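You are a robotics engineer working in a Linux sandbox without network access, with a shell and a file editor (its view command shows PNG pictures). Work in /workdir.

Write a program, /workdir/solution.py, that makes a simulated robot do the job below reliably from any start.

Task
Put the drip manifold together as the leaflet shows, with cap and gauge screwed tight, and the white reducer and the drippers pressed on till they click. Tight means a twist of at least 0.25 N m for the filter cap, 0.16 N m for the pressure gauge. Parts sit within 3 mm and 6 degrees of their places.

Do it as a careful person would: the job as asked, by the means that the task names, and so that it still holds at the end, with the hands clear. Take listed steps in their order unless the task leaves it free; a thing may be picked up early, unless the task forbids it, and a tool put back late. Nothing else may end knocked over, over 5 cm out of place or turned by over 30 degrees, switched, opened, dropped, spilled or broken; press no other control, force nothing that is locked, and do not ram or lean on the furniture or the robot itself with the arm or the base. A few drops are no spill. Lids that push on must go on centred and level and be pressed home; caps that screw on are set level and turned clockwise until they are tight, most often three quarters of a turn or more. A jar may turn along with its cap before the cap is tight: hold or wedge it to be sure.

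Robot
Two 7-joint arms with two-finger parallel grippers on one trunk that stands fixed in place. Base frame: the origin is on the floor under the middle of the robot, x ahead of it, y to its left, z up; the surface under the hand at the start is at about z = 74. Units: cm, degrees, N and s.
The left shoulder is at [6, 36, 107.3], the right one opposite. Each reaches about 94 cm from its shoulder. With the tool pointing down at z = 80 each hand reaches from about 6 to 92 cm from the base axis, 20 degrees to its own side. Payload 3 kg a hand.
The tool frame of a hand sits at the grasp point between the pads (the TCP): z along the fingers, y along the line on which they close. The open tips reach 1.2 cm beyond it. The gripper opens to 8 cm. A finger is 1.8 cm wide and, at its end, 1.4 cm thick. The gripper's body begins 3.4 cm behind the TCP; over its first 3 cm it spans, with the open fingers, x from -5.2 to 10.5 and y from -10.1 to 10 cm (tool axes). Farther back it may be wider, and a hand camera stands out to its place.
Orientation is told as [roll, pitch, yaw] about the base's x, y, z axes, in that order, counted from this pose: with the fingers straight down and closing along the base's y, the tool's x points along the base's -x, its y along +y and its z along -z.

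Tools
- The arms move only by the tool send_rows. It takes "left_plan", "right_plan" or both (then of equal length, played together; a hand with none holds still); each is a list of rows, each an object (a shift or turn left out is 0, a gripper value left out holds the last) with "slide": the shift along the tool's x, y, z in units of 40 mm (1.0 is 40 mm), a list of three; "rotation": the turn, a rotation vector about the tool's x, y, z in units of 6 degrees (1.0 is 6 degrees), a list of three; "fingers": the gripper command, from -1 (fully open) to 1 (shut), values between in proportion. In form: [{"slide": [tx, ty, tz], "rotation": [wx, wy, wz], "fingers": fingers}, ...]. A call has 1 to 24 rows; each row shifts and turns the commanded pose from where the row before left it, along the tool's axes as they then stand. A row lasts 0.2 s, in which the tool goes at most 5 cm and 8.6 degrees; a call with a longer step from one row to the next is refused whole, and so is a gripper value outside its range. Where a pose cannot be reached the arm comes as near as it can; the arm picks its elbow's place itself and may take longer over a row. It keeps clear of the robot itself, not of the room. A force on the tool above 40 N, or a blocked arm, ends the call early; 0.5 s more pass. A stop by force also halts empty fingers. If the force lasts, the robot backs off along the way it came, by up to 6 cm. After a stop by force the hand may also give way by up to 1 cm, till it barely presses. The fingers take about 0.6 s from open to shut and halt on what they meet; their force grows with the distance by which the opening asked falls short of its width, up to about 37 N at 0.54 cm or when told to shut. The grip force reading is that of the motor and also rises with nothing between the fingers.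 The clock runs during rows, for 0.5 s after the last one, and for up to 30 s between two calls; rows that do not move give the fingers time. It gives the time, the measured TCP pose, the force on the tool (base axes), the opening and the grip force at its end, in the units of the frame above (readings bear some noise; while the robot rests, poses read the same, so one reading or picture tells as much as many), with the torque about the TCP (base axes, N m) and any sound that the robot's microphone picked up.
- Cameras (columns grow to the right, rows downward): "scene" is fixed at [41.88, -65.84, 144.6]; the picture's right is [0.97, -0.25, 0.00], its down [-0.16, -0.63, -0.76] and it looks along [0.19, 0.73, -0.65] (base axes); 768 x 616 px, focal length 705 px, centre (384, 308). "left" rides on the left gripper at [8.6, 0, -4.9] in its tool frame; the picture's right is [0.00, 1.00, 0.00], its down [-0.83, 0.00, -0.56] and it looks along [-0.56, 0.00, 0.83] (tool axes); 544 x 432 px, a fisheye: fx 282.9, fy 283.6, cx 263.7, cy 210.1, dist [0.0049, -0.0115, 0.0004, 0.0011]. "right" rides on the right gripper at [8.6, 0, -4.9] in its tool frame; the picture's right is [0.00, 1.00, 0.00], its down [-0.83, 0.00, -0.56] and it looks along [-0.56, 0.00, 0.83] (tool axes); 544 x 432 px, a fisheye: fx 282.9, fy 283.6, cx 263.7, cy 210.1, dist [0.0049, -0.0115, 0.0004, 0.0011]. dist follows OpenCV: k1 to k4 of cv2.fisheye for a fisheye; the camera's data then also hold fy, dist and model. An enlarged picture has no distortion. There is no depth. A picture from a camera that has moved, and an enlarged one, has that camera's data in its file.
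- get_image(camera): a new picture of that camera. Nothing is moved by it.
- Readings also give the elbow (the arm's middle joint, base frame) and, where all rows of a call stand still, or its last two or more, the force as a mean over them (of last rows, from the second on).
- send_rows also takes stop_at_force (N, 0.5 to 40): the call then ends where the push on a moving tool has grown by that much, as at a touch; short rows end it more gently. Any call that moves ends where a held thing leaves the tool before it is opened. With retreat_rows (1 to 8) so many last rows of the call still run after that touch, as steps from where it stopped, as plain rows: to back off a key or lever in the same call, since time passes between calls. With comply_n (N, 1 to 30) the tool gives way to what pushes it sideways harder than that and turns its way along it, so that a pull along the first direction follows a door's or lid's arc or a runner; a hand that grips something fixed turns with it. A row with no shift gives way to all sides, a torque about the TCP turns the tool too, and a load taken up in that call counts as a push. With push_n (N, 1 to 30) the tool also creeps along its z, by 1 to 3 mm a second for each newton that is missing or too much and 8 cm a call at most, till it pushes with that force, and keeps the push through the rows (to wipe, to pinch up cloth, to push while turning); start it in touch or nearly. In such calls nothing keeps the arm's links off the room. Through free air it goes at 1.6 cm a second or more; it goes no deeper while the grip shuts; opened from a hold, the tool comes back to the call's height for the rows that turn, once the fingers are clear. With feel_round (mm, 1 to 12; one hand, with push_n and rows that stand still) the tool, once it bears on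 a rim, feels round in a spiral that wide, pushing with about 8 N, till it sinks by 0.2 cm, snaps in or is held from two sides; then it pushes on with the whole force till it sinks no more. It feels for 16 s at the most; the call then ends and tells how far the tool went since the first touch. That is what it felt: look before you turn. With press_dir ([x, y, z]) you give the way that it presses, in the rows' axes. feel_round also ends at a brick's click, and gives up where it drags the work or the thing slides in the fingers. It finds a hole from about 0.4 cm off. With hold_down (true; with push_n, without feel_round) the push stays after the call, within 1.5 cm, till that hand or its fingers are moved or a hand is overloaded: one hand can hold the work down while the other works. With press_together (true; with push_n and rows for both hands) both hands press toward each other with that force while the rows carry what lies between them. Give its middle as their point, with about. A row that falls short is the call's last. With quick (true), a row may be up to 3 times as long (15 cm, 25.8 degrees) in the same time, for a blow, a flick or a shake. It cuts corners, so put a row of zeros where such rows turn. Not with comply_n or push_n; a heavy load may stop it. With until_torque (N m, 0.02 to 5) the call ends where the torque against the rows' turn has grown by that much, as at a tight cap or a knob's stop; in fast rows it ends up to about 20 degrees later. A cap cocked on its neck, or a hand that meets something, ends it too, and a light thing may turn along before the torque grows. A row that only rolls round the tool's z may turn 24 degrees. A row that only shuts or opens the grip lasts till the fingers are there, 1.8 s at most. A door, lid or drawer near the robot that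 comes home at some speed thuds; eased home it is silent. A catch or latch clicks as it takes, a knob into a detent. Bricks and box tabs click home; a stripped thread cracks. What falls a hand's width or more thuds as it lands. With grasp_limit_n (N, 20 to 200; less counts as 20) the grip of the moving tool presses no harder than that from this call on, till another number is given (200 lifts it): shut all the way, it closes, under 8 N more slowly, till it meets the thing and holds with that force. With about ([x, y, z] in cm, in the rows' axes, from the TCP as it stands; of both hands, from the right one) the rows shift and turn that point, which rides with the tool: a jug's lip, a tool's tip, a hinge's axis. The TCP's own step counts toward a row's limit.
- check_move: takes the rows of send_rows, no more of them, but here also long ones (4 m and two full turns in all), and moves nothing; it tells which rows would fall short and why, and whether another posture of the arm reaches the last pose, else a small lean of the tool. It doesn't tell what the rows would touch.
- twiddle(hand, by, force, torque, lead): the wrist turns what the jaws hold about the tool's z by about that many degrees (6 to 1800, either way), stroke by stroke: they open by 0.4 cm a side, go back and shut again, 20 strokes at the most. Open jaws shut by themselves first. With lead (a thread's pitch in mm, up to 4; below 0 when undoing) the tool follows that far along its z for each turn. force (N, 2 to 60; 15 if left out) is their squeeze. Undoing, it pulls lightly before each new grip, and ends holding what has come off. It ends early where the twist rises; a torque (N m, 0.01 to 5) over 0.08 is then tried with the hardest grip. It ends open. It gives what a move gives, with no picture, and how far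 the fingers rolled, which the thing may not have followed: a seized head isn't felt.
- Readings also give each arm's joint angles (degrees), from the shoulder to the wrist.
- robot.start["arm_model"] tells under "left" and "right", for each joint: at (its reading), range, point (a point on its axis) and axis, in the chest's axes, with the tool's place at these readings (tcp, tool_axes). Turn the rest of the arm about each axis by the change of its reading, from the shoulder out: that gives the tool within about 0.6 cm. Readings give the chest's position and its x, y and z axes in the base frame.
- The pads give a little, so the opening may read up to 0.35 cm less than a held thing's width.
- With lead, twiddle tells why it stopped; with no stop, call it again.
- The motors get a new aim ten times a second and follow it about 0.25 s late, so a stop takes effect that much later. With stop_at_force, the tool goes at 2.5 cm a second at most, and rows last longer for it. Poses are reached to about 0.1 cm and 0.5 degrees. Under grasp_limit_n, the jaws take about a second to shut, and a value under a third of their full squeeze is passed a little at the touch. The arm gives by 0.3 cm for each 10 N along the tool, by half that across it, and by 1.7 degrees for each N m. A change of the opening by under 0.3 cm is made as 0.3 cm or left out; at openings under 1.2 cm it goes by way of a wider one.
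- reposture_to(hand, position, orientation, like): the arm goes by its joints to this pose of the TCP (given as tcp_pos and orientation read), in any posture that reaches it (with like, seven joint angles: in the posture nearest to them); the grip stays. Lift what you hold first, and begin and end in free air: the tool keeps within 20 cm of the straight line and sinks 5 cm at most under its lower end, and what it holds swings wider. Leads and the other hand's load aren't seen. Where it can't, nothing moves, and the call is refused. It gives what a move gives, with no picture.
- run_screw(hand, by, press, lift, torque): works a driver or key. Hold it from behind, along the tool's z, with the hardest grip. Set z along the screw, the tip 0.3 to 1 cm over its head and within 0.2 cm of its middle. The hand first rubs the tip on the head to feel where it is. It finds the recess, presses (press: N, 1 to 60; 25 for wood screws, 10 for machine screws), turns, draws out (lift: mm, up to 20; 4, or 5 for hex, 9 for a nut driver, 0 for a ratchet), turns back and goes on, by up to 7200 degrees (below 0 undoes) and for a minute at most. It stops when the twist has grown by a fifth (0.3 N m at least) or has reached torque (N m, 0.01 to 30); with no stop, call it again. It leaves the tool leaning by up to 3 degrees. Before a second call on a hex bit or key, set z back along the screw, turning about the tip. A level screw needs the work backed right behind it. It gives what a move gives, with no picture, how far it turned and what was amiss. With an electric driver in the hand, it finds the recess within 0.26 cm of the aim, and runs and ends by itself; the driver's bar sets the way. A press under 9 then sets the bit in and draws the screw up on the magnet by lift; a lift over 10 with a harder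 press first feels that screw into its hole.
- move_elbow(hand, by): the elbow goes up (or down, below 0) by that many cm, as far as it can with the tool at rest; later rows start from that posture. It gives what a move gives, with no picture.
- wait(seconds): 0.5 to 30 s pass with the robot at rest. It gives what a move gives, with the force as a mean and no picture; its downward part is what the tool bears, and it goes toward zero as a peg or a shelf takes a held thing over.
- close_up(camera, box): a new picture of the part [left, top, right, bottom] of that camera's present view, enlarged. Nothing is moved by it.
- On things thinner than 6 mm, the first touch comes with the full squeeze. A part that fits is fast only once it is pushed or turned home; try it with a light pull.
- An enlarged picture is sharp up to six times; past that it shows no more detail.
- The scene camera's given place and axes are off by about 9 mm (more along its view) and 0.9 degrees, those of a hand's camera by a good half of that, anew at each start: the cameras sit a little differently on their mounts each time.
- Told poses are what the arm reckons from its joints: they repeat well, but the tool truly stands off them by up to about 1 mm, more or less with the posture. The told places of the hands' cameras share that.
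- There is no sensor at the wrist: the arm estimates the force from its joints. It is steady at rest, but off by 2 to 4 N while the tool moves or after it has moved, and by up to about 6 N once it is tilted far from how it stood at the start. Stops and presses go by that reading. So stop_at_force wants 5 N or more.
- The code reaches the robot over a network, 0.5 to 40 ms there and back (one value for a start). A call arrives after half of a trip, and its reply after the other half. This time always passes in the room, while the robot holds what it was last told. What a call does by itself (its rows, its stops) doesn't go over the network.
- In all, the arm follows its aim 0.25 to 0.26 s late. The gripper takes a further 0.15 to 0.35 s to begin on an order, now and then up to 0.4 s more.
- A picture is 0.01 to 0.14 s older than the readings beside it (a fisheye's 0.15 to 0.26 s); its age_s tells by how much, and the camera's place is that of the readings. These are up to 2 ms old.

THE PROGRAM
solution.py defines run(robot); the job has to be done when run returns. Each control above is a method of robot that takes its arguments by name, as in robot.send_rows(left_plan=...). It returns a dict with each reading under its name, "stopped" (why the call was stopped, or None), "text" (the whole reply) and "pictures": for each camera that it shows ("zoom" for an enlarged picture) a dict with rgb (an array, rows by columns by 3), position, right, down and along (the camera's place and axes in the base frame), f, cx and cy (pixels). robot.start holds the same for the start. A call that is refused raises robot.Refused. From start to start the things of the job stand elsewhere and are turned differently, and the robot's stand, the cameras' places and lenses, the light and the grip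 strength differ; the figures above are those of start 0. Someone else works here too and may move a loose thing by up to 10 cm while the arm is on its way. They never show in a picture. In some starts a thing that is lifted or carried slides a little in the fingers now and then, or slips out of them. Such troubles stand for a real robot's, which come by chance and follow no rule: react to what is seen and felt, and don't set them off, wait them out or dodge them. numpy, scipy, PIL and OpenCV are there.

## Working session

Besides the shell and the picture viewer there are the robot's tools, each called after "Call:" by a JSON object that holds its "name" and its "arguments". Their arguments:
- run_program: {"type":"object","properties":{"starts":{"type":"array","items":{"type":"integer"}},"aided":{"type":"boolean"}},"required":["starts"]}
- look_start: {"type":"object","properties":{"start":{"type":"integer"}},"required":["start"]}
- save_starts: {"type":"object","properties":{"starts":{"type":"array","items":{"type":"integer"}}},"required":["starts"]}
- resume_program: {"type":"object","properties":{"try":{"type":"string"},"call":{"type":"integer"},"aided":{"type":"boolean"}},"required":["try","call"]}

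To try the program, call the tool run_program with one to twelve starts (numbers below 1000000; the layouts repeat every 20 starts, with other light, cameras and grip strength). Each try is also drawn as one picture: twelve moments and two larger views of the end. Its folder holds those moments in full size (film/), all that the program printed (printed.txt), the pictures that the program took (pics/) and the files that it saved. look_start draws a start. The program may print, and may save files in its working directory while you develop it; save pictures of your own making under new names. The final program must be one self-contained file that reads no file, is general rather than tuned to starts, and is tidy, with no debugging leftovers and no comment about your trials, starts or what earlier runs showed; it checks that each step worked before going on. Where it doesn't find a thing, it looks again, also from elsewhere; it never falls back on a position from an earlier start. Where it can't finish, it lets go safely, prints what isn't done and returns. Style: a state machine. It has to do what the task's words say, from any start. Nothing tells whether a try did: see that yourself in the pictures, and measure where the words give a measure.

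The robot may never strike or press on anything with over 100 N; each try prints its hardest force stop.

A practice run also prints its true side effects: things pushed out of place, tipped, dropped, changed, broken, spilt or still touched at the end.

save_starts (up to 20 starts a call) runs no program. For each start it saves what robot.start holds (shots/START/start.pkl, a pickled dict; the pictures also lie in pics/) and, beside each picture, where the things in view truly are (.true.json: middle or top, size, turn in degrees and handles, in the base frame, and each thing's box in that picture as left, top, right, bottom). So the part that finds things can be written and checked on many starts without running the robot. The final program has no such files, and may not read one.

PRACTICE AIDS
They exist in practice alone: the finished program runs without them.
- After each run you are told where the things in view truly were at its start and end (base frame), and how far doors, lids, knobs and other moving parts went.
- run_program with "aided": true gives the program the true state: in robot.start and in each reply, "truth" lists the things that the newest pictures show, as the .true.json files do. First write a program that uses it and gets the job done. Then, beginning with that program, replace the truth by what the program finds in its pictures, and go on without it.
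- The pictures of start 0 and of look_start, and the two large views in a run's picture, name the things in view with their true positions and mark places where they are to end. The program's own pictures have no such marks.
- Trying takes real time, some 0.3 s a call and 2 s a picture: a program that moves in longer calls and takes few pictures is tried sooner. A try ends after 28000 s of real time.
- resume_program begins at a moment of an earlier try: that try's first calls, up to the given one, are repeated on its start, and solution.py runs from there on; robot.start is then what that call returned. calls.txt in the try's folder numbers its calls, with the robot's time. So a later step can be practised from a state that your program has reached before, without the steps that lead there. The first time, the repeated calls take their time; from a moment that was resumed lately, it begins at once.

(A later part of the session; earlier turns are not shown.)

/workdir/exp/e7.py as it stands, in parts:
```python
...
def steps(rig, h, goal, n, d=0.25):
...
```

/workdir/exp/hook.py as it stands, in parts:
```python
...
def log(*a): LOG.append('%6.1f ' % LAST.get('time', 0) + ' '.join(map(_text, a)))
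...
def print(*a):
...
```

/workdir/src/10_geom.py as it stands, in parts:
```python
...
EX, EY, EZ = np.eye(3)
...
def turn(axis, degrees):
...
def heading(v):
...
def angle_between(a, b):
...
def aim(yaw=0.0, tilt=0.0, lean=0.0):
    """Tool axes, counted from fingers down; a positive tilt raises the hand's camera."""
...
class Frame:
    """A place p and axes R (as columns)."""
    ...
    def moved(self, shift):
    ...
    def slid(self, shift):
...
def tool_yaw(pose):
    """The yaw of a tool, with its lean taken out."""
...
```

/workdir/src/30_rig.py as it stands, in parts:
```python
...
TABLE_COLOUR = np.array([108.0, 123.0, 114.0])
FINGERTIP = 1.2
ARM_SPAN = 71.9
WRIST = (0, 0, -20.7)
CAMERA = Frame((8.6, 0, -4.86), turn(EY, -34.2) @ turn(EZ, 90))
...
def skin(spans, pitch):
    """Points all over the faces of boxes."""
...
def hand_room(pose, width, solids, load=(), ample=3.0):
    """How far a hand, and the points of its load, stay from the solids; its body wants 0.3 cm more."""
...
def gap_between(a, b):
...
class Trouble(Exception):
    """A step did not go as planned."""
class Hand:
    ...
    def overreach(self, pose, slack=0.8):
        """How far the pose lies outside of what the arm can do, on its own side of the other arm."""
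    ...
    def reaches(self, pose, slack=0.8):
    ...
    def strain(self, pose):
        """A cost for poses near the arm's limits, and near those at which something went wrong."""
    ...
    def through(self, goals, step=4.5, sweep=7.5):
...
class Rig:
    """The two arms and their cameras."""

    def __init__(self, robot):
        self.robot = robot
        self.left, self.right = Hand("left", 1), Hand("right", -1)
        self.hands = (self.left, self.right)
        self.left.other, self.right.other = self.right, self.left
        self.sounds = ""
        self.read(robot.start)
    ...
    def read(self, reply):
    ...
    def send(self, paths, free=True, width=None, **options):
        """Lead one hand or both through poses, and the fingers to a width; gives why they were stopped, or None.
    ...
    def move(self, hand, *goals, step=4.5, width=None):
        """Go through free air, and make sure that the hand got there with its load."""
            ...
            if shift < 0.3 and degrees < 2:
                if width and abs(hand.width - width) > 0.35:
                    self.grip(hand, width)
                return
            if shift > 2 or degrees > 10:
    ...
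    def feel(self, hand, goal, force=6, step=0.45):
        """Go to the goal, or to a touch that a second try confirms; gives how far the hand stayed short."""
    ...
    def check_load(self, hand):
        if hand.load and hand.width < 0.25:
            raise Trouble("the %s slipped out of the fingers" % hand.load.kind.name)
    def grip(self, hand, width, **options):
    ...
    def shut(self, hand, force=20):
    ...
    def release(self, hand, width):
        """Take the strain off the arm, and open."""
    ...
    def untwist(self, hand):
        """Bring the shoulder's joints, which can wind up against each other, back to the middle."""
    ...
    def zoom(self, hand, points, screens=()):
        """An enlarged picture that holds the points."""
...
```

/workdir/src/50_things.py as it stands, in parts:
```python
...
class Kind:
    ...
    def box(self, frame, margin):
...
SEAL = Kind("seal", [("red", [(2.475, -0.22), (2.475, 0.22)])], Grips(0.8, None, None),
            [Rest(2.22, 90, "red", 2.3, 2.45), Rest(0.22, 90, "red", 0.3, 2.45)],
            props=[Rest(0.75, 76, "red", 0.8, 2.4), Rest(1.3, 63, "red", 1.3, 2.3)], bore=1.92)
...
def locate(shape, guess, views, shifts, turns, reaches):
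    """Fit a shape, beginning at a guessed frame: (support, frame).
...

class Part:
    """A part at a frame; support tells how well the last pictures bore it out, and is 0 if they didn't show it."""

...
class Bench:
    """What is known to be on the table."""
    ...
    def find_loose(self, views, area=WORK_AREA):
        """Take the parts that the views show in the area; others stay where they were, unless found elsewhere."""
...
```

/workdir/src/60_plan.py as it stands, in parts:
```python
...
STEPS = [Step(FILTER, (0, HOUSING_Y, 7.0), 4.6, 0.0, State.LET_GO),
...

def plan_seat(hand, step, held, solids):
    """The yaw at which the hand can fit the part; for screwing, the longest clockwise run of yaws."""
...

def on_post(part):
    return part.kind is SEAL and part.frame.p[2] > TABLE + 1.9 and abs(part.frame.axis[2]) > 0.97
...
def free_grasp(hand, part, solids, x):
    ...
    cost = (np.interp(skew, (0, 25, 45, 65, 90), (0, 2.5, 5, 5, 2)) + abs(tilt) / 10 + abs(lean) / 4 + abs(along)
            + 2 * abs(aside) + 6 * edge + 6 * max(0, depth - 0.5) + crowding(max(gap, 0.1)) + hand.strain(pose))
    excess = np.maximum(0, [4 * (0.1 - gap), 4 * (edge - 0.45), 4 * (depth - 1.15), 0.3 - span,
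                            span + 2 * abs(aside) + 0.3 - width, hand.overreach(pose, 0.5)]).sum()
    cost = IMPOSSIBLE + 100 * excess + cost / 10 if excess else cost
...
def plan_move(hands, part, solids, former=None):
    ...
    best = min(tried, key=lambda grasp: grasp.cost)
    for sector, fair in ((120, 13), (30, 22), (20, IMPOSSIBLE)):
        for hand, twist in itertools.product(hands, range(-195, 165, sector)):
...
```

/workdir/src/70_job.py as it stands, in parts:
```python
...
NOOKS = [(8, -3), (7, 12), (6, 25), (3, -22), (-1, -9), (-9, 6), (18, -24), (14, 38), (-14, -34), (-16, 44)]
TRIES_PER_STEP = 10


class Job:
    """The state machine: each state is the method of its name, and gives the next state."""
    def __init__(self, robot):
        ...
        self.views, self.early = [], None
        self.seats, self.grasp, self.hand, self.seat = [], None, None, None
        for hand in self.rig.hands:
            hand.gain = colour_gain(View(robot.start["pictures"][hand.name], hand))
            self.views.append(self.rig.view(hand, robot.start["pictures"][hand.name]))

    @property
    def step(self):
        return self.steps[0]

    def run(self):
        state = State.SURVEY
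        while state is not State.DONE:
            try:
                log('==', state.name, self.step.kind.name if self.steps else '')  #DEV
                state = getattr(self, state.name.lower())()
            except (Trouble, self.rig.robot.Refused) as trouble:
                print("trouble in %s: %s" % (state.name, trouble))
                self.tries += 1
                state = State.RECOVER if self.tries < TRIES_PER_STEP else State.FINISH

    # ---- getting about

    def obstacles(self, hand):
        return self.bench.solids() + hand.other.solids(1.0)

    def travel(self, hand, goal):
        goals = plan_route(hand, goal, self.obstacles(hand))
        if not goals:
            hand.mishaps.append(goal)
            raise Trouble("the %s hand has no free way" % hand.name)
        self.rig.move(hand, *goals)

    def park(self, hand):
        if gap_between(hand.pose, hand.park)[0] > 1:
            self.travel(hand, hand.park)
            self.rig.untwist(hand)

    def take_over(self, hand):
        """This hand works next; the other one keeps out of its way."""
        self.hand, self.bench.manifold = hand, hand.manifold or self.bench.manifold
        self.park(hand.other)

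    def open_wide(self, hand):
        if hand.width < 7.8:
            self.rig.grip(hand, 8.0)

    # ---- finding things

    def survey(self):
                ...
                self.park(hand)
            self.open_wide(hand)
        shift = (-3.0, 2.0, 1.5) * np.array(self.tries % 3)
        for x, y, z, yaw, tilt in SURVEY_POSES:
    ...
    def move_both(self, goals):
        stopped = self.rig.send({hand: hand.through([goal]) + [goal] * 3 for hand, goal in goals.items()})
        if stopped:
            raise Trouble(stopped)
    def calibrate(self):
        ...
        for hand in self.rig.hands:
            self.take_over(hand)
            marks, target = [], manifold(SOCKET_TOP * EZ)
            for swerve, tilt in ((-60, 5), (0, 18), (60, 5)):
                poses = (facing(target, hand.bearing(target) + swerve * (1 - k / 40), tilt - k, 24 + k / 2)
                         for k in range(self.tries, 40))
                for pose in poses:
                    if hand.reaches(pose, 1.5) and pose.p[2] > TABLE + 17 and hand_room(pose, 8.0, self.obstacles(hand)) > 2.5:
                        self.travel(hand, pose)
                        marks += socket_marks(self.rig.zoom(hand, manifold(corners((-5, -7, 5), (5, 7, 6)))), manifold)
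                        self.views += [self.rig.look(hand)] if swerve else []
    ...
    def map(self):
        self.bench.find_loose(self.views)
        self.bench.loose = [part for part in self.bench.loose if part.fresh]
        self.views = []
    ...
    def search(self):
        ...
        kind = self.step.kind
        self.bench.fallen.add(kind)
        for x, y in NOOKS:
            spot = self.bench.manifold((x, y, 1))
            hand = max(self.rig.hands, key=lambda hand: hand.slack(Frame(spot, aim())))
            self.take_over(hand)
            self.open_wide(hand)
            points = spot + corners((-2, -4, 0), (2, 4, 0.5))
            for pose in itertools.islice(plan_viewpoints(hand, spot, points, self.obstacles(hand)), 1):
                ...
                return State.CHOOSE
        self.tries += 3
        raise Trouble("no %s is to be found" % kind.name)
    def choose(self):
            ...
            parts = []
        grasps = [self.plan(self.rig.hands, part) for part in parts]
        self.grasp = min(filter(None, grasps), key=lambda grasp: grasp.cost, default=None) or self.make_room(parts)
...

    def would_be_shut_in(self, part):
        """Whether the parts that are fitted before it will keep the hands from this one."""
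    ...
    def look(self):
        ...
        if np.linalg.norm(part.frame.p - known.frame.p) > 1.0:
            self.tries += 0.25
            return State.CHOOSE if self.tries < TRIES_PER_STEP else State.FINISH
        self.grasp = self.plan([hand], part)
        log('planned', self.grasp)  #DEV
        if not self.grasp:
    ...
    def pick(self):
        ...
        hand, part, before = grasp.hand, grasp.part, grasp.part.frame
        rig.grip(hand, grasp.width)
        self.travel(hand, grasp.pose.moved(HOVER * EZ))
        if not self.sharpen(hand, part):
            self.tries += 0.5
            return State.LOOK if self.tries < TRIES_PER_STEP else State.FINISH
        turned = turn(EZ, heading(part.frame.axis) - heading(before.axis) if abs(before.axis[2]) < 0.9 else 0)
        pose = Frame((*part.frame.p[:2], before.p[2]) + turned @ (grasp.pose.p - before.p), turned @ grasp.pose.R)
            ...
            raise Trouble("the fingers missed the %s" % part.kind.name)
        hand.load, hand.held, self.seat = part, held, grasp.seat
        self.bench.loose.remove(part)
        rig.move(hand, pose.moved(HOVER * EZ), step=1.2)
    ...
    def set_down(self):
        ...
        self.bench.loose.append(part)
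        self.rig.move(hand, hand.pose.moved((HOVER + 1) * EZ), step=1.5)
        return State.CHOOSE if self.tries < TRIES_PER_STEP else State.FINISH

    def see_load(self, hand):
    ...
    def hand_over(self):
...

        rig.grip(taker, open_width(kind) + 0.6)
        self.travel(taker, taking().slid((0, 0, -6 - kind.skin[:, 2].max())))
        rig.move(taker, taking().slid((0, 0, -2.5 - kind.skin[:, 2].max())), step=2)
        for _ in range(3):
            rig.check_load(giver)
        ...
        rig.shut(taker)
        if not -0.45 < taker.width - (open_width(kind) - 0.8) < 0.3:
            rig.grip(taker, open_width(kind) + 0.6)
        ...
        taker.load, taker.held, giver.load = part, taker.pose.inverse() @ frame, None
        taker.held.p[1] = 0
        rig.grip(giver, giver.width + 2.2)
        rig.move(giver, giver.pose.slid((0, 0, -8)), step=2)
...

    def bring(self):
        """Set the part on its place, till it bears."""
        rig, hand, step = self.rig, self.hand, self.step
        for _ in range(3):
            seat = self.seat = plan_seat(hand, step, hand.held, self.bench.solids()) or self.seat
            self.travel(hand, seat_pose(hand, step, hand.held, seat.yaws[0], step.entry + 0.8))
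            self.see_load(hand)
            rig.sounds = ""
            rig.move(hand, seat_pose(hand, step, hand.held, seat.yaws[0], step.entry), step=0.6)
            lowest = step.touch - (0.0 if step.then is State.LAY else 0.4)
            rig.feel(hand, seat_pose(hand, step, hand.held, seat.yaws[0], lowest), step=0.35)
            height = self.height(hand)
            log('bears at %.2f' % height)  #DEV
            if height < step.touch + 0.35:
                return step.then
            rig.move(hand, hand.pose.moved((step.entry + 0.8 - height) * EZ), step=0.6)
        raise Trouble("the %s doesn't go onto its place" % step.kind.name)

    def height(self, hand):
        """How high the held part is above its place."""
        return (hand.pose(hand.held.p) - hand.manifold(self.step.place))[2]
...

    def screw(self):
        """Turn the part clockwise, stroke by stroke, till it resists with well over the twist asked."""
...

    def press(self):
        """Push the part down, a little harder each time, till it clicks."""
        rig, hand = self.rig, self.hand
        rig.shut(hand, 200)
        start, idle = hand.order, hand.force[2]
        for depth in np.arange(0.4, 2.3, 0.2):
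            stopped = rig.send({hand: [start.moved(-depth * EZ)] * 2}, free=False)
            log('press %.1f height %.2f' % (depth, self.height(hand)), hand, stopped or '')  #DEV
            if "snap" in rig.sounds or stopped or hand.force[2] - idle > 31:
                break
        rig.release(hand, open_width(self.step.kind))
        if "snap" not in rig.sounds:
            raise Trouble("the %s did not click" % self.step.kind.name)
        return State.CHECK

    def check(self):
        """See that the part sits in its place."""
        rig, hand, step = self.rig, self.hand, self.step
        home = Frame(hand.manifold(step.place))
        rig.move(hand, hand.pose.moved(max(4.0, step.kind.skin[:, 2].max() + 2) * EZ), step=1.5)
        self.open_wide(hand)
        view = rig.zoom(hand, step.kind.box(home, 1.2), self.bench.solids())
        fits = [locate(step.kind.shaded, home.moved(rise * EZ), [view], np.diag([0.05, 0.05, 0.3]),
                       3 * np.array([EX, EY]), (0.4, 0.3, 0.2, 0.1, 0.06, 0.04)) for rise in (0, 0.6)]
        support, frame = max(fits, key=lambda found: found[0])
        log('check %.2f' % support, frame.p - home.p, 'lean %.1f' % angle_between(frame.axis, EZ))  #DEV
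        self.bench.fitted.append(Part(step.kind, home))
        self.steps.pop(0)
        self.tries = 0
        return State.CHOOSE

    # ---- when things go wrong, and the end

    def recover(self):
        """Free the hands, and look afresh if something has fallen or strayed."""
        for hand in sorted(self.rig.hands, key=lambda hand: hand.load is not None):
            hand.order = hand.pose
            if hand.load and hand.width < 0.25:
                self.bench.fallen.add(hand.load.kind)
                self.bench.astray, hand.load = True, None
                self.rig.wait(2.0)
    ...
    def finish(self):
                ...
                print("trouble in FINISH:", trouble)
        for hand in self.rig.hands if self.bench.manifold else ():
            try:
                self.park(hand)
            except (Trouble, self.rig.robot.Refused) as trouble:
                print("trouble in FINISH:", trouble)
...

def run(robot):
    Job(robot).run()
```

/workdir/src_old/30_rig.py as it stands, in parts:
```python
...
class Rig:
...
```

```bash
cd /workdir && python3 - <<'E'
p='src/60_plan.py'; s=open(p).read()
s=s.replace("((120, 13), (30, 22), (20, IMPOSSIBLE))","((120, 13), (30, 21), (20, IMPOSSIBLE))")
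s=s.replace("hand.overreach(pose, 0.5)]","hand.overreach(pose, 0.6)]")
s=s.replace("+ 2 * abs(aside) + 6 * edge","+ 1.5 * abs(aside) + 6 * edge")
s=s.replace('''def on_post(part):''','''def plan_tamping(hand, step, yaw, solids):
    """A pose of the hand on the seated seal, the fingers closing as nearly as can be along this yaw, or None."""
    options = []
    for tilt, flip, swerve in itertools.product(HOLD_TILTS, (90, -90), (0, 15, -15, 30, -30, 50, -50, 75, -75)):
        pose = Frame(hand.manifold(step.place), aim(yaw + flip + swerve, tilt)).slid((0, 0, -FINGERTIP))
        if hand.reaches(pose) and hand.reaches(pose.moved(HOVER * EZ)) and hand_room(pose, 6.6, solids) > 0.2:
            options.append((abs(tilt) / 4 + abs(swerve) / 10 + hand.strain(pose), pose))
    return min(options, key=lambda option: option[0], default=(0, None))[1]


def on_post(part):''')
open(p,'w').write(s)

t='src/50_things.py'; s=open(t).read()
s=s.replace('''class Part:
''','''def find_on_seat(kind, home, views):
    """Where a part is that should be at home, and may have stuck on the way down: (support, frame)."""
    guesses = [home, home.moved(0.6 * EZ)]
    if kind is SEAL:
        guesses += [home.moved(rise * EZ) for rise in (1.7, 3.6)]
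        for yaw, (rise, tilt, shift) in itertools.product(range(0, 360, 45), ((0.9, 22, 0.3), (2.5, 35, 0.4))):
            high = turn(EZ, yaw) @ EX
            guesses.append(Frame(home.p + rise * EZ - shift * high, turn(np.cross(high, EZ), tilt)))
    slip, lean = (0.15, 6) if kind is SEAL else (0.05, 2)
    fits = [locate(kind.shaded, guess, views, np.diag([slip, slip, 0.3]), lean * np.array([EX, EY]),
                   (0.4, 0.3, 0.2, 0.1, 0.06, 0.04)) for guess in guesses]
    return max([(fits[0][0] + 0.03, fits[0][1])] + fits[1:], key=lambda found: found[0])


class Part:
''')
open(t,'w').write(s)

j='src/70_job.py'; s=open(j).read()
def between(a,b,new):
    global s
    i=s.index(a); k=s.index(b,i); s=s[:i]+new+s[k:]
between('''    def __init__(self, robot):''','''        for hand in self.rig.hands:
            hand.gain''','''    def __init__(self, robot):
        self.rig, self.bench = Rig(robot), Bench(step.kind for step in STEPS)
        self.steps, self.progress = list(STEPS), Progress()
        self.views, self.early = [], None
        self.seats, self.grasp, self.hand, self.seat = [], None, None, None
''')
s=s.replace('''class Job:''','''class Progress:
    """How the present step has gone so far."""

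    def __init__(self):
        self.setbacks, self.moves = 0.0, 0
        self.errand, self.turned, self.felt, self.sighting = None, 0.0, False, None


class Job:''').replace("TRIES_PER_STEP = 10","SETBACKS_PER_STEP = 12")
between('''    def run(self):''','''    def take_over''','''    def run(self):
        state = State.SURVEY
        while state is not State.DONE:
            try:
                log('==', state.name, self.step.kind.name if self.steps else '')  #DEV
                state = getattr(self, state.name.lower())()
            except self.troubles as trouble:
                print("trouble in %s: %s" % (state.name, trouble))
                self.progress.setbacks += 1
                state = State.RECOVER
            if self.progress.setbacks > SETBACKS_PER_STEP and state is not State.DONE:
                state = State.FINISH

    # ---- getting about

    def obstacles(self, hand):
        return self.bench.solids() + hand.other.solids(1.0)

    def travel(self, hand, goal, width=None):
        """Go round what is in the way; the fingers go to the width meanwhile, if there is room for that."""
        solids, wider = self.obstacles(hand), max(hand.width, width or 0)
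        roomy = width and min(hand_room(pose, wider, solids) for pose in (hand.order, goal)) > 1
        if width and not roomy and width < hand.width:
            self.rig.grip(hand, width)
        goals = plan_route(hand, goal, wider if roomy else hand.width, solids)
        if not goals:
            hand.mishaps.append(goal)
            raise Trouble("the %s hand has no free way" % hand.name)
        self.rig.move(hand, *goals, width=width if roomy else None)
        if width and abs(hand.width - width) > 0.35:
            self.rig.grip(hand, width)

    def park(self, hand):
        if gap_between(hand.pose, hand.park)[0] > 1:
            self.travel(hand, hand.park, None if hand.load else 8.0)
        self.rig.untwist(hand)

''')
s=s.replace('''        self.seats, self.grasp, self.hand, self.seat = [], None, None, None
''','''        self.seats, self.grasp, self.hand, self.seat = [], None, None, None
        self.troubles = (Trouble, robot.Refused)
''')
between('''    def open_wide''','''    # ---- finding things''','')
s=s.replace('''        for hand in self.rig.hands:
            if self.bench.manifold:
                self.park(hand)
            self.open_wide(hand)
        shift = (-3.0, 2.0, 1.5) * np.array(self.tries % 3)
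''','''        for hand in self.rig.hands if self.bench.manifold else ():
            self.park(hand)
        shift = (-3.0, 2.0, 1.5) * np.array(self.progress.setbacks % 3)
''')
s=s.replace("for hand, goal in goals.items()})\n        if stopped","for hand, goal in goals.items()},\n                                width=8.0)\n        if stopped")
s=s.replace("for k in range(self.tries, 40))","for k in range(int(self.progress.setbacks), 40))")
s=s.replace("if part.fresh]","if part.support]")
s=s.replace('''            self.open_wide(hand)
            points = spot''','''            points = spot''').replace('''                self.travel(hand, pose)
                self.bench.find_loose([self''','''                self.travel(hand, pose, 8.0)
                self.bench.find_loose([self''')
s=s.replace("self.tries += 3","self.progress.setbacks += 3")
between('''        grasps = [self.plan(self.rig.hands, part)''','''    def would_be_shut_in''','''        self.grasp = self.plan(self.rig.hands, parts) or self.make_room(parts)
        log('chosen', self.grasp)  #DEV
        return State.LOOK

    def plan(self, hands, parts, former=None):
        seats = self.seats if all(part.kind is self.step.kind for part in parts) else []
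        return plan_grasp(hands, parts, seats, self.bench, 8 + 4 * self.progress.moves, former)

''')
s=s.replace('''        self.take_over(hand)
        self.open_wide(hand)
        yaw = heading(-self.grasp.pose.R[:, 0])
        poses = plan_viewpoints(hand, known.frame.p, known.frame(kind.skin[::7]),
                                self.bench.solids(known) + hand.other.solids(1.0), yaw)
        for pose in itertools.islice(poses, 3):
            self.travel(hand, pose)
''','''        self.take_over(hand)
        poses = plan_viewpoints(hand, known.frame.p, known.frame(kind.skin[::7]),
                                self.bench.solids(known) + hand.other.solids(1.0), tool_yaw(self.grasp.pose))
        for pose in itertools.islice(poses, 3):
            self.travel(hand, pose, 8.0)
''')
s=s.replace('''            self.tries += 0.25
            return State.CHOOSE if self.tries < TRIES_PER_STEP else State.FINISH
        self.grasp = self.plan([hand], part)
''','''            self.progress.setbacks += 0.25
            return State.CHOOSE
        self.grasp = self.plan([hand], [part], self.grasp)
''')
s=s.replace('''        rig.grip(hand, grasp.width)
        self.travel(hand, grasp.pose.moved(HOVER * EZ))
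''','''        self.travel(hand, grasp.pose.moved(HOVER * EZ), grasp.width)
''').replace('''            self.tries += 0.5
            return State.LOOK if self.tries < TRIES_PER_STEP else State.FINISH
''','''            self.progress.setbacks += 0.5
            return State.LOOK
''')
s=s.replace('''        hand.load, hand.held, self.seat = part, held, grasp.seat
''','''        hand.load, hand.held, self.seat, self.progress.errand = part, held, grasp.seat, grasp.then
''')
s=s.replace('''        self.rig.move(hand, hand.pose.moved((HOVER + 1) * EZ), step=1.5)
        return State.CHOOSE if self.tries < TRIES_PER_STEP else State.FINISH
''','''        if part.kind is self.step.kind:
            self.progress.moves += 1
            self.progress.setbacks += 0.5
        self.rig.move(hand, hand.pose.moved((HOVER + 1) * EZ), step=1.5)
        return State.CHOOSE
''')
s=s.replace('''        rig.grip(taker, open_width(kind) + 0.6)
        self.travel(taker, taking().slid((0, 0, -6 - kind.skin[:, 2].max())))
        rig.move(taker, taking().slid((0, 0, -2.5 - kind.skin[:, 2].max())), step=2)
''','''        self.travel(taker, taking().slid((0, 0, -6 - kind.ends[1])), open_width(kind) + 0.6)
        rig.move(taker, taking().slid((0, 0, -2.5 - kind.ends[1])), step=2.5)
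''')
s=s.replace('''        taker.held.p[1] = 0
''','''        taker.held.p[1], self.progress.errand = 0, State.BRING
''')
between('''    def bring(self):''','''    def height(''','''    def bring(self):
        """Set the part on its place, till it bears; the camera tells least well how far off it is, so try about that."""
        rig, hand, step = self.rig, self.hand, self.step
        for farther in (0.0, 0.25, -0.25):
            seat = self.seat = plan_seat(hand, step, hand.held, self.bench.solids()) or self.seat
            self.travel(hand, seat_pose(hand, step, hand.held, seat.yaws[0], step.entry + 0.8))
            self.see_load(hand)
            held, rig.sounds, self.progress.turned = hand.held.moved(farther * EX), "", 0.0
            rig.move(hand, seat_pose(hand, step, held, seat.yaws[0], step.entry), step=0.6)
            lowest = step.touch - (0.0 if step.then is State.LAY else 0.4)
            rig.feel(hand, seat_pose(hand, step, held, seat.yaws[0], lowest), step=0.35)
            height = self.height(hand)
            log('bears at %.2f' % height)  #DEV
            if height < step.touch + 0.35:
                hand.held = held
                return step.then
            rig.move(hand, hand.pose.moved((step.entry + 0.8 - height) * EZ), step=0.6)
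        raise Trouble("the %s doesn't go onto its place" % step.kind.name)

''')
s=s.replace('''    def screw(self):''','''    def tamp(self):
        """Centre a seal that hangs askew between the fingers, and press it down with their tips."""
        rig, hand = self.rig, self.hand
        self.progress.setbacks += 2
        high = -self.progress.sighting.axis
        pose = plan_tamping(hand, self.step, heading(high), self.bench.solids())
        if not pose:
            raise Trouble("the hand can't get at the seal")
        self.travel(hand, pose.moved(5.5 * EZ), 6.6)
        rig.feel(hand, pose.moved(0.1 * EZ))
        for width in (4.8, 6.2):
            rig.grip(hand, width)
        rig.move(hand, pose.moved(4.5 * EZ), step=1.5)
        rig.grip(hand, 4.15)
        rig.feel(hand, pose.moved(0.45 * EZ), step=0.35)
        rig.release(hand, 5.6)
        return State.CHECK

    def screw(self):''')
between('''    def press(self):''','''    # ---- when things go wrong''','''    def press(self):
        """Push the part down, a little harder each time, till it clicks; with no click, a light pull has to tell."""
        rig, hand = self.rig, self.hand
        rig.shut(hand, 200)
        start, idle = hand.order, hand.force[2]
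        for depth in np.arange(0.7, 2.3, 0.25):
            stopped = rig.send({hand: hand.through([start.moved(-depth * EZ)], 0.5)}, free=False)
            log('press %.1f height %.2f' % (depth, self.height(hand)), hand, stopped or '')  #DEV
            if "snap" in rig.sounds or stopped or hand.force[2] - idle > 30:
                break
        if "snap" not in rig.sounds:
            rig.send({hand: [hand.pose]}, free=False)
            if rig.feel(hand, hand.pose.moved(0.6 * EZ), step=0.15) < 0.35:
                raise Trouble("the %s did not click" % self.step.kind.name)
        rig.release(hand, open_width(self.step.kind))
        return State.CHECK

    def check(self):
        """See that the part sits in its place."""
        rig, hand, step = self.rig, self.hand, self.step
        home, solids = Frame(hand.manifold(step.place)), self.bench.solids()
        rig.move(hand, hand.pose.moved(max(4.0, step.kind.ends[1] + 2) * EZ), step=1.8)
        others = plan_viewpoints(hand, home.p, home(step.kind.skin[::7]), self.obstacles(hand))
        views = []
        for pose in itertools.chain([None], itertools.islice(others, 1)):
            if pose:
                self.travel(hand, pose, 8.0)
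            views.append(rig.zoom(hand, step.kind.box(home, 2.5 if step.kind is SEAL else 1.2), solids))
            support, frame = find_on_seat(step.kind, home, views)
            shift, lean = np.linalg.norm(frame.p - home.p), angle_between(frame.axis, EZ)
            log('check %.2f' % support, frame.p - home.p, 'lean %.1f' % lean)  #DEV
            if self.progress.felt or support > 0.55 and shift < 0.3 and lean < 6:
                self.bench.fitted.append(Part(step.kind, home))
                self.steps.pop(0)
                self.progress = Progress()
                return State.CHOOSE
        if step.kind is not SEAL:
            return State.REGRIP
        if support < 0.5:
            self.lose(SEAL, "is not round the neck")
        self.progress.sighting = frame
        return State.TAMP

    def regrip(self):
        """Feel for a part that doesn't show well on its place, and fasten it once more."""
        rig, hand, step = self.rig, self.hand, self.step
        hold = usual_hold(step.kind, self.seat.tilt)
        pose = seat_pose(hand, step, hold, self.seat.yaws[0], 0.0)
        self.travel(hand, pose.moved((step.kind.ends[1] + 2.5) * EZ), open_width(step.kind))
        rig.feel(hand, pose)
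        rig.shut(hand)
        if not holds_for_fitting(hand, step.kind):
            rig.release(hand, open_width(step.kind))
            self.lose(step.kind, "is not on its place")
        hand.load, hand.held, self.progress.felt = Part(step.kind, pose @ hold), hold, True
        return step.then

''')
between('''    def recover(self):''','''def run(robot):''','''    def lose(self, kind, how):
        self.bench.fallen.add(kind)
        self.bench.astray = True
        raise Trouble("the %s %s" % (kind.name, how))

    def withdraw(self):
        """Find out what the hands still hold, and bring them clear, the empty one first."""
        for hand in self.rig.hands:
            hand.order = hand.pose
            if hand.load:
                self.rig.shut(hand)
            if hand.load and hand.width < EMPTY:
                self.bench.fallen.add(hand.load.kind)
                self.bench.astray, hand.load = True, None
        for hand in sorted(self.rig.hands, key=lambda hand: hand.load is not None):
            if self.bench.manifold and gap_between(hand.pose, hand.park)[0] > 1:
                near = np.linalg.norm(hand.pose.p - hand.other.pose.p) < 15
                self.rig.send({hand: hand.through([hand.pose.moved(-6 * hand.pose.axis if near else HOVER * EZ)], 1.5)})
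                self.park(hand)

    def recover(self):
        """Begin the errand anew if a hand still has its part; look afresh if something has fallen or strayed."""
        self.withdraw()
        self.progress.felt = False
        for hand in self.rig.hands:
            if hand.load:
                self.take_over(hand)
                errand, self.progress.retries = self.progress.errand, self.progress.retries + 1
                return errand if self.progress.retries % 3 else State.SET_DOWN
        if self.bench.astray or not all(hand.manifold for hand in self.rig.hands):
            self.bench.astray = False
            return State.SURVEY
        return State.CHOOSE

    def put_away(self):
        for hand in self.rig.hands:
            if hand.load:
                self.take_over(hand)
                self.set_down()

    def finish(self):
        """Leave the hands empty and clear, and tell what isn't done."""
        for action in (self.withdraw, self.put_away, self.put_away, self.withdraw):
            try:
                action()
            except self.troubles as trouble:
                print("trouble in FINISH:", trouble)
        if self.steps:
            print("Not fitted:", ", ".join(step.kind.name for step in self.steps))
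        else:
            print("The manifold is put together.")
        return State.DONE


''')
s=s.replace("self.setbacks, self.moves = 0.0, 0","self.setbacks, self.moves, self.retries = 0.0, 0, 0")
s=s.replace('''            self.bench.fallen.add(kind)
            self.bench.astray = True
            raise Trouble("the %s is no longer where it was" % kind.name)
''','''            self.lose(kind, "is no longer where it was")
''')
s=s.replace("if not -0.45 < taker.width - (open_width(kind) - 0.8) < 0.3:","if not holds_for_fitting(taker, kind):")
open(j,'w').write(s)

p='src/60_plan.py'; s=open(p).read()
s=s.replace('''def plan_seat(hand, step''','''def holds_for_fitting(hand, kind):
    return -0.45 < hand.width - (open_width(kind) - 0.8) < 0.3


def plan_seat(hand, step''')
open(p,'w').write(s)
r='src/30_rig.py'; s=open(r).read()
s=s.replace("hand.width < 0.25","hand.width < EMPTY").replace("FINGERTIP = 1.2\n","FINGERTIP = 1.2\nEMPTY = 0.25\n")
s=s.replace('''                if width and abs(hand.width - width) > 0.35:
                    self.grip(hand, width)
''','')
open(r,'w').write(s)
E
grep -n "tries\|open_wide\|fresh" src/*.py; sed -n '/def screw/,/def press/p' src/70_job.py
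```

```text
src/70_job.py:12:        self.setbacks, self.moves, self.retries = 0.0, 0, 0
src/70_job.py:521:        """Begin the errand anew if a hand still has its part; look afresh if something has fallen or strayed."""
src/70_job.py:527:                errand, self.progress.retries = self.progress.errand, self.progress.retries + 1
src/70_job.py:528:                return errand if self.progress.retries % 3 else State.SET_DOWN
    def screw(self):
        """Turn the part clockwise, stroke by stroke, till it resists with well over the twist asked."""
        rig, hand, step = self.rig, self.hand, self.step
        yaws = np.arange(self.seat.yaws[0], self.seat.yaws[-1] - 1, -8)[:25]
        axis = Frame(hand.manifold(step.place))
        total, stops = 0.0, 0
        while total < 2200:
            start = hand.order
            poses = [axis @ Frame(R=turn(EZ, yaw - yaws[0])) @ axis.inverse() @ start for yaw in yaws[1:]]
            stopped = rig.send({hand: poses}, free=False, push_n=4, press_dir=(-start.R[2]).tolist(),
                               until_torque=1.8 * step.torque)
            turned = (heading(start.R[:, 1]) - heading(hand.pose.R[:, 1]) + 20) % 360 - 20
            total += turned
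            log('stroke %.0f total %.0f' % (turned, total), hand, stopped or '')  #DEV
            hold = usual_hold(step.kind, self.seat.tilt)
            rig.release(hand, open_width(step.kind))
            stops = stops + 1 if stopped and "torque" in stopped and (not stops or turned < 35) else 0
            if stops > 1:
                return State.CHECK
            back = np.arange(yaws[0] - turned + 4, yaws[0], 8)
            rig.send({hand: [seat_pose(hand, step, hold, yaw, 0.3) for yaw in [*back, yaws[0], yaws[0], yaws[0]]]})
            rig.shut(hand)
            if abs(hand.width - (open_width(step.kind) - 0.9)) > 0.4:
                break
        rig.release(hand, open_width(step.kind))
        raise Trouble("the %s doesn't get tight" % step.kind.name)

    def press(self):
```

```bash
cd /workdir && wc -l src/*.py && cat build.py && cat exp/hook.py
```

```text
  168 src/10_geom.py
  192 src/20_view.py
  272 src/30_rig.py
   89 src/40_manifold.py
  318 src/50_things.py
  342 src/60_plan.py
  555 src/70_job.py
 1936 total
# build.py [final] [extra files]: makes solution.py
import sys,glob
src=''.join(open(f).read() for f in sorted(glob.glob('/workdir/src/[0-9]*.py')))
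if 'final' in sys.argv[1:]:
    src=''.join(l for l in src.splitlines(True) if not l.rstrip().endswith('#DEV'))
else:
    src+='\n\n'+''.join(open(f).read() for f in sys.argv[1:]+['/workdir/exp/hook.py'])
compile(src,'solution.py','exec'); open('/workdir/solution.py','w').write(src); print(len(src.splitlines()),'lines')
import pickle, time, sys, traceback
np.set_printoptions(precision=2, suppress=True, linewidth=250)
SHOTS, LAST, LOG, CALLS, T0 = [], {}, [], [0], time.time()
_view = Rig.view
def _saving(self, hand, picture, screens=()):
    v = _view(self, hand, picture, screens)
    f = sys._getframe(1); names = []
    while f and len(names) < 5: names.append(f.f_code.co_name); f = f.f_back
    ok, png = cv2.imencode('.png', picture['rgb'])
    loads = {h.name: (h.load.kind.name, h.held.p.copy(), h.held.R.copy()) for h in self.hands if h.load}
    SHOTS.append(dict({k: x for k, x in picture.items() if k != 'rgb'}, png=png, cam=hand.name if hand else 'scene', who=names, mount=(hand.mount.p, hand.mount.R) if hand else None,
                      gain=hand.gain if hand else np.ones(3), poses={h.name: (h.pose.p, h.pose.R, h.width) for h in self.hands}, loads=loads,
                      manifold=(hand.manifold.p, hand.manifold.R) if hand and hand.manifold else None,
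                      screens=[(s.frame.p, s.frame.R, s.half) for s in v.screens], time=LAST.get('time')))
    LOG.append('   [pic %d %s %s]' % (len(SHOTS) - 1, SHOTS[-1]['cam'], '<'.join(names[:3])))
    return v
Rig.view = _saving
_read = Rig.read
def _reading(self, reply):
    LAST.clear(); LAST.update(reply)
    if reply.get('heard'): LOG.append('   HEARD %s at %.1f' % (reply['heard'], reply['time']))
    return _read(self, reply)
Rig.read = _reading
def _text(a):
    if isinstance(a, Hand):
        R = a.pose.R
        return '%s %s y%.0f t%.0f F%s M%s w%.2f' % (a.name[0].upper(), a.pose.p, heading(-(swing(a.pose.axis, -EZ) @ R)[:, 0]), math.degrees(math.asin(R[2, 0])), a.force.round(1), a.moment, a.width) + (' J%s' % a.joints.round().astype(int) if VERBOSE_JOINTS else '')
    if isinstance(a, Grasp):
        R = a.pose.R
        return '%s %s %s c%.1f %s y%.0f t%.0f l%.0f w%.2f span%.2f %s' % (a.part.kind.name, a.then.name, a.hand.name, a.cost, a.pose.p, heading(-(swing(a.pose.axis, -EZ) @ R)[:, 0]), math.degrees(math.asin(R[2, 0])), math.degrees(math.asin(R[2, 1])), a.width, a.span,
            'seat %s t%.0f c%.1f n%d' % (a.seat.hand.name, a.seat.tilt, a.seat.cost, len(a.seat.yaws)) if a.seat else '')
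    return str(a)
VERBOSE_JOINTS = True
def log(*a): LOG.append('%6.1f ' % LAST.get('time', 0) + ' '.join(map(_text, a)))
_print = print
def print(*a):
    log('PRINT', *a); _print('%.0f' % LAST.get('time', 0), *[str(x)[:110] for x in a])
def dump():
    pickle.dump(SHOTS, open('shots.pkl', 'wb')); open('log.txt', 'w').write('\n'.join(LOG) + '\n')
_run = run
def run(robot):
    try: _run(robot)
    except Exception: LOG.append(traceback.format_exc()); raise
    finally: _print('robot %.0f s, real %.0f s, cpu %.0f s, %d pics' % (LAST.get('time', 0), time.time() - T0, time.process_time(), len(SHOTS))); dump()
```

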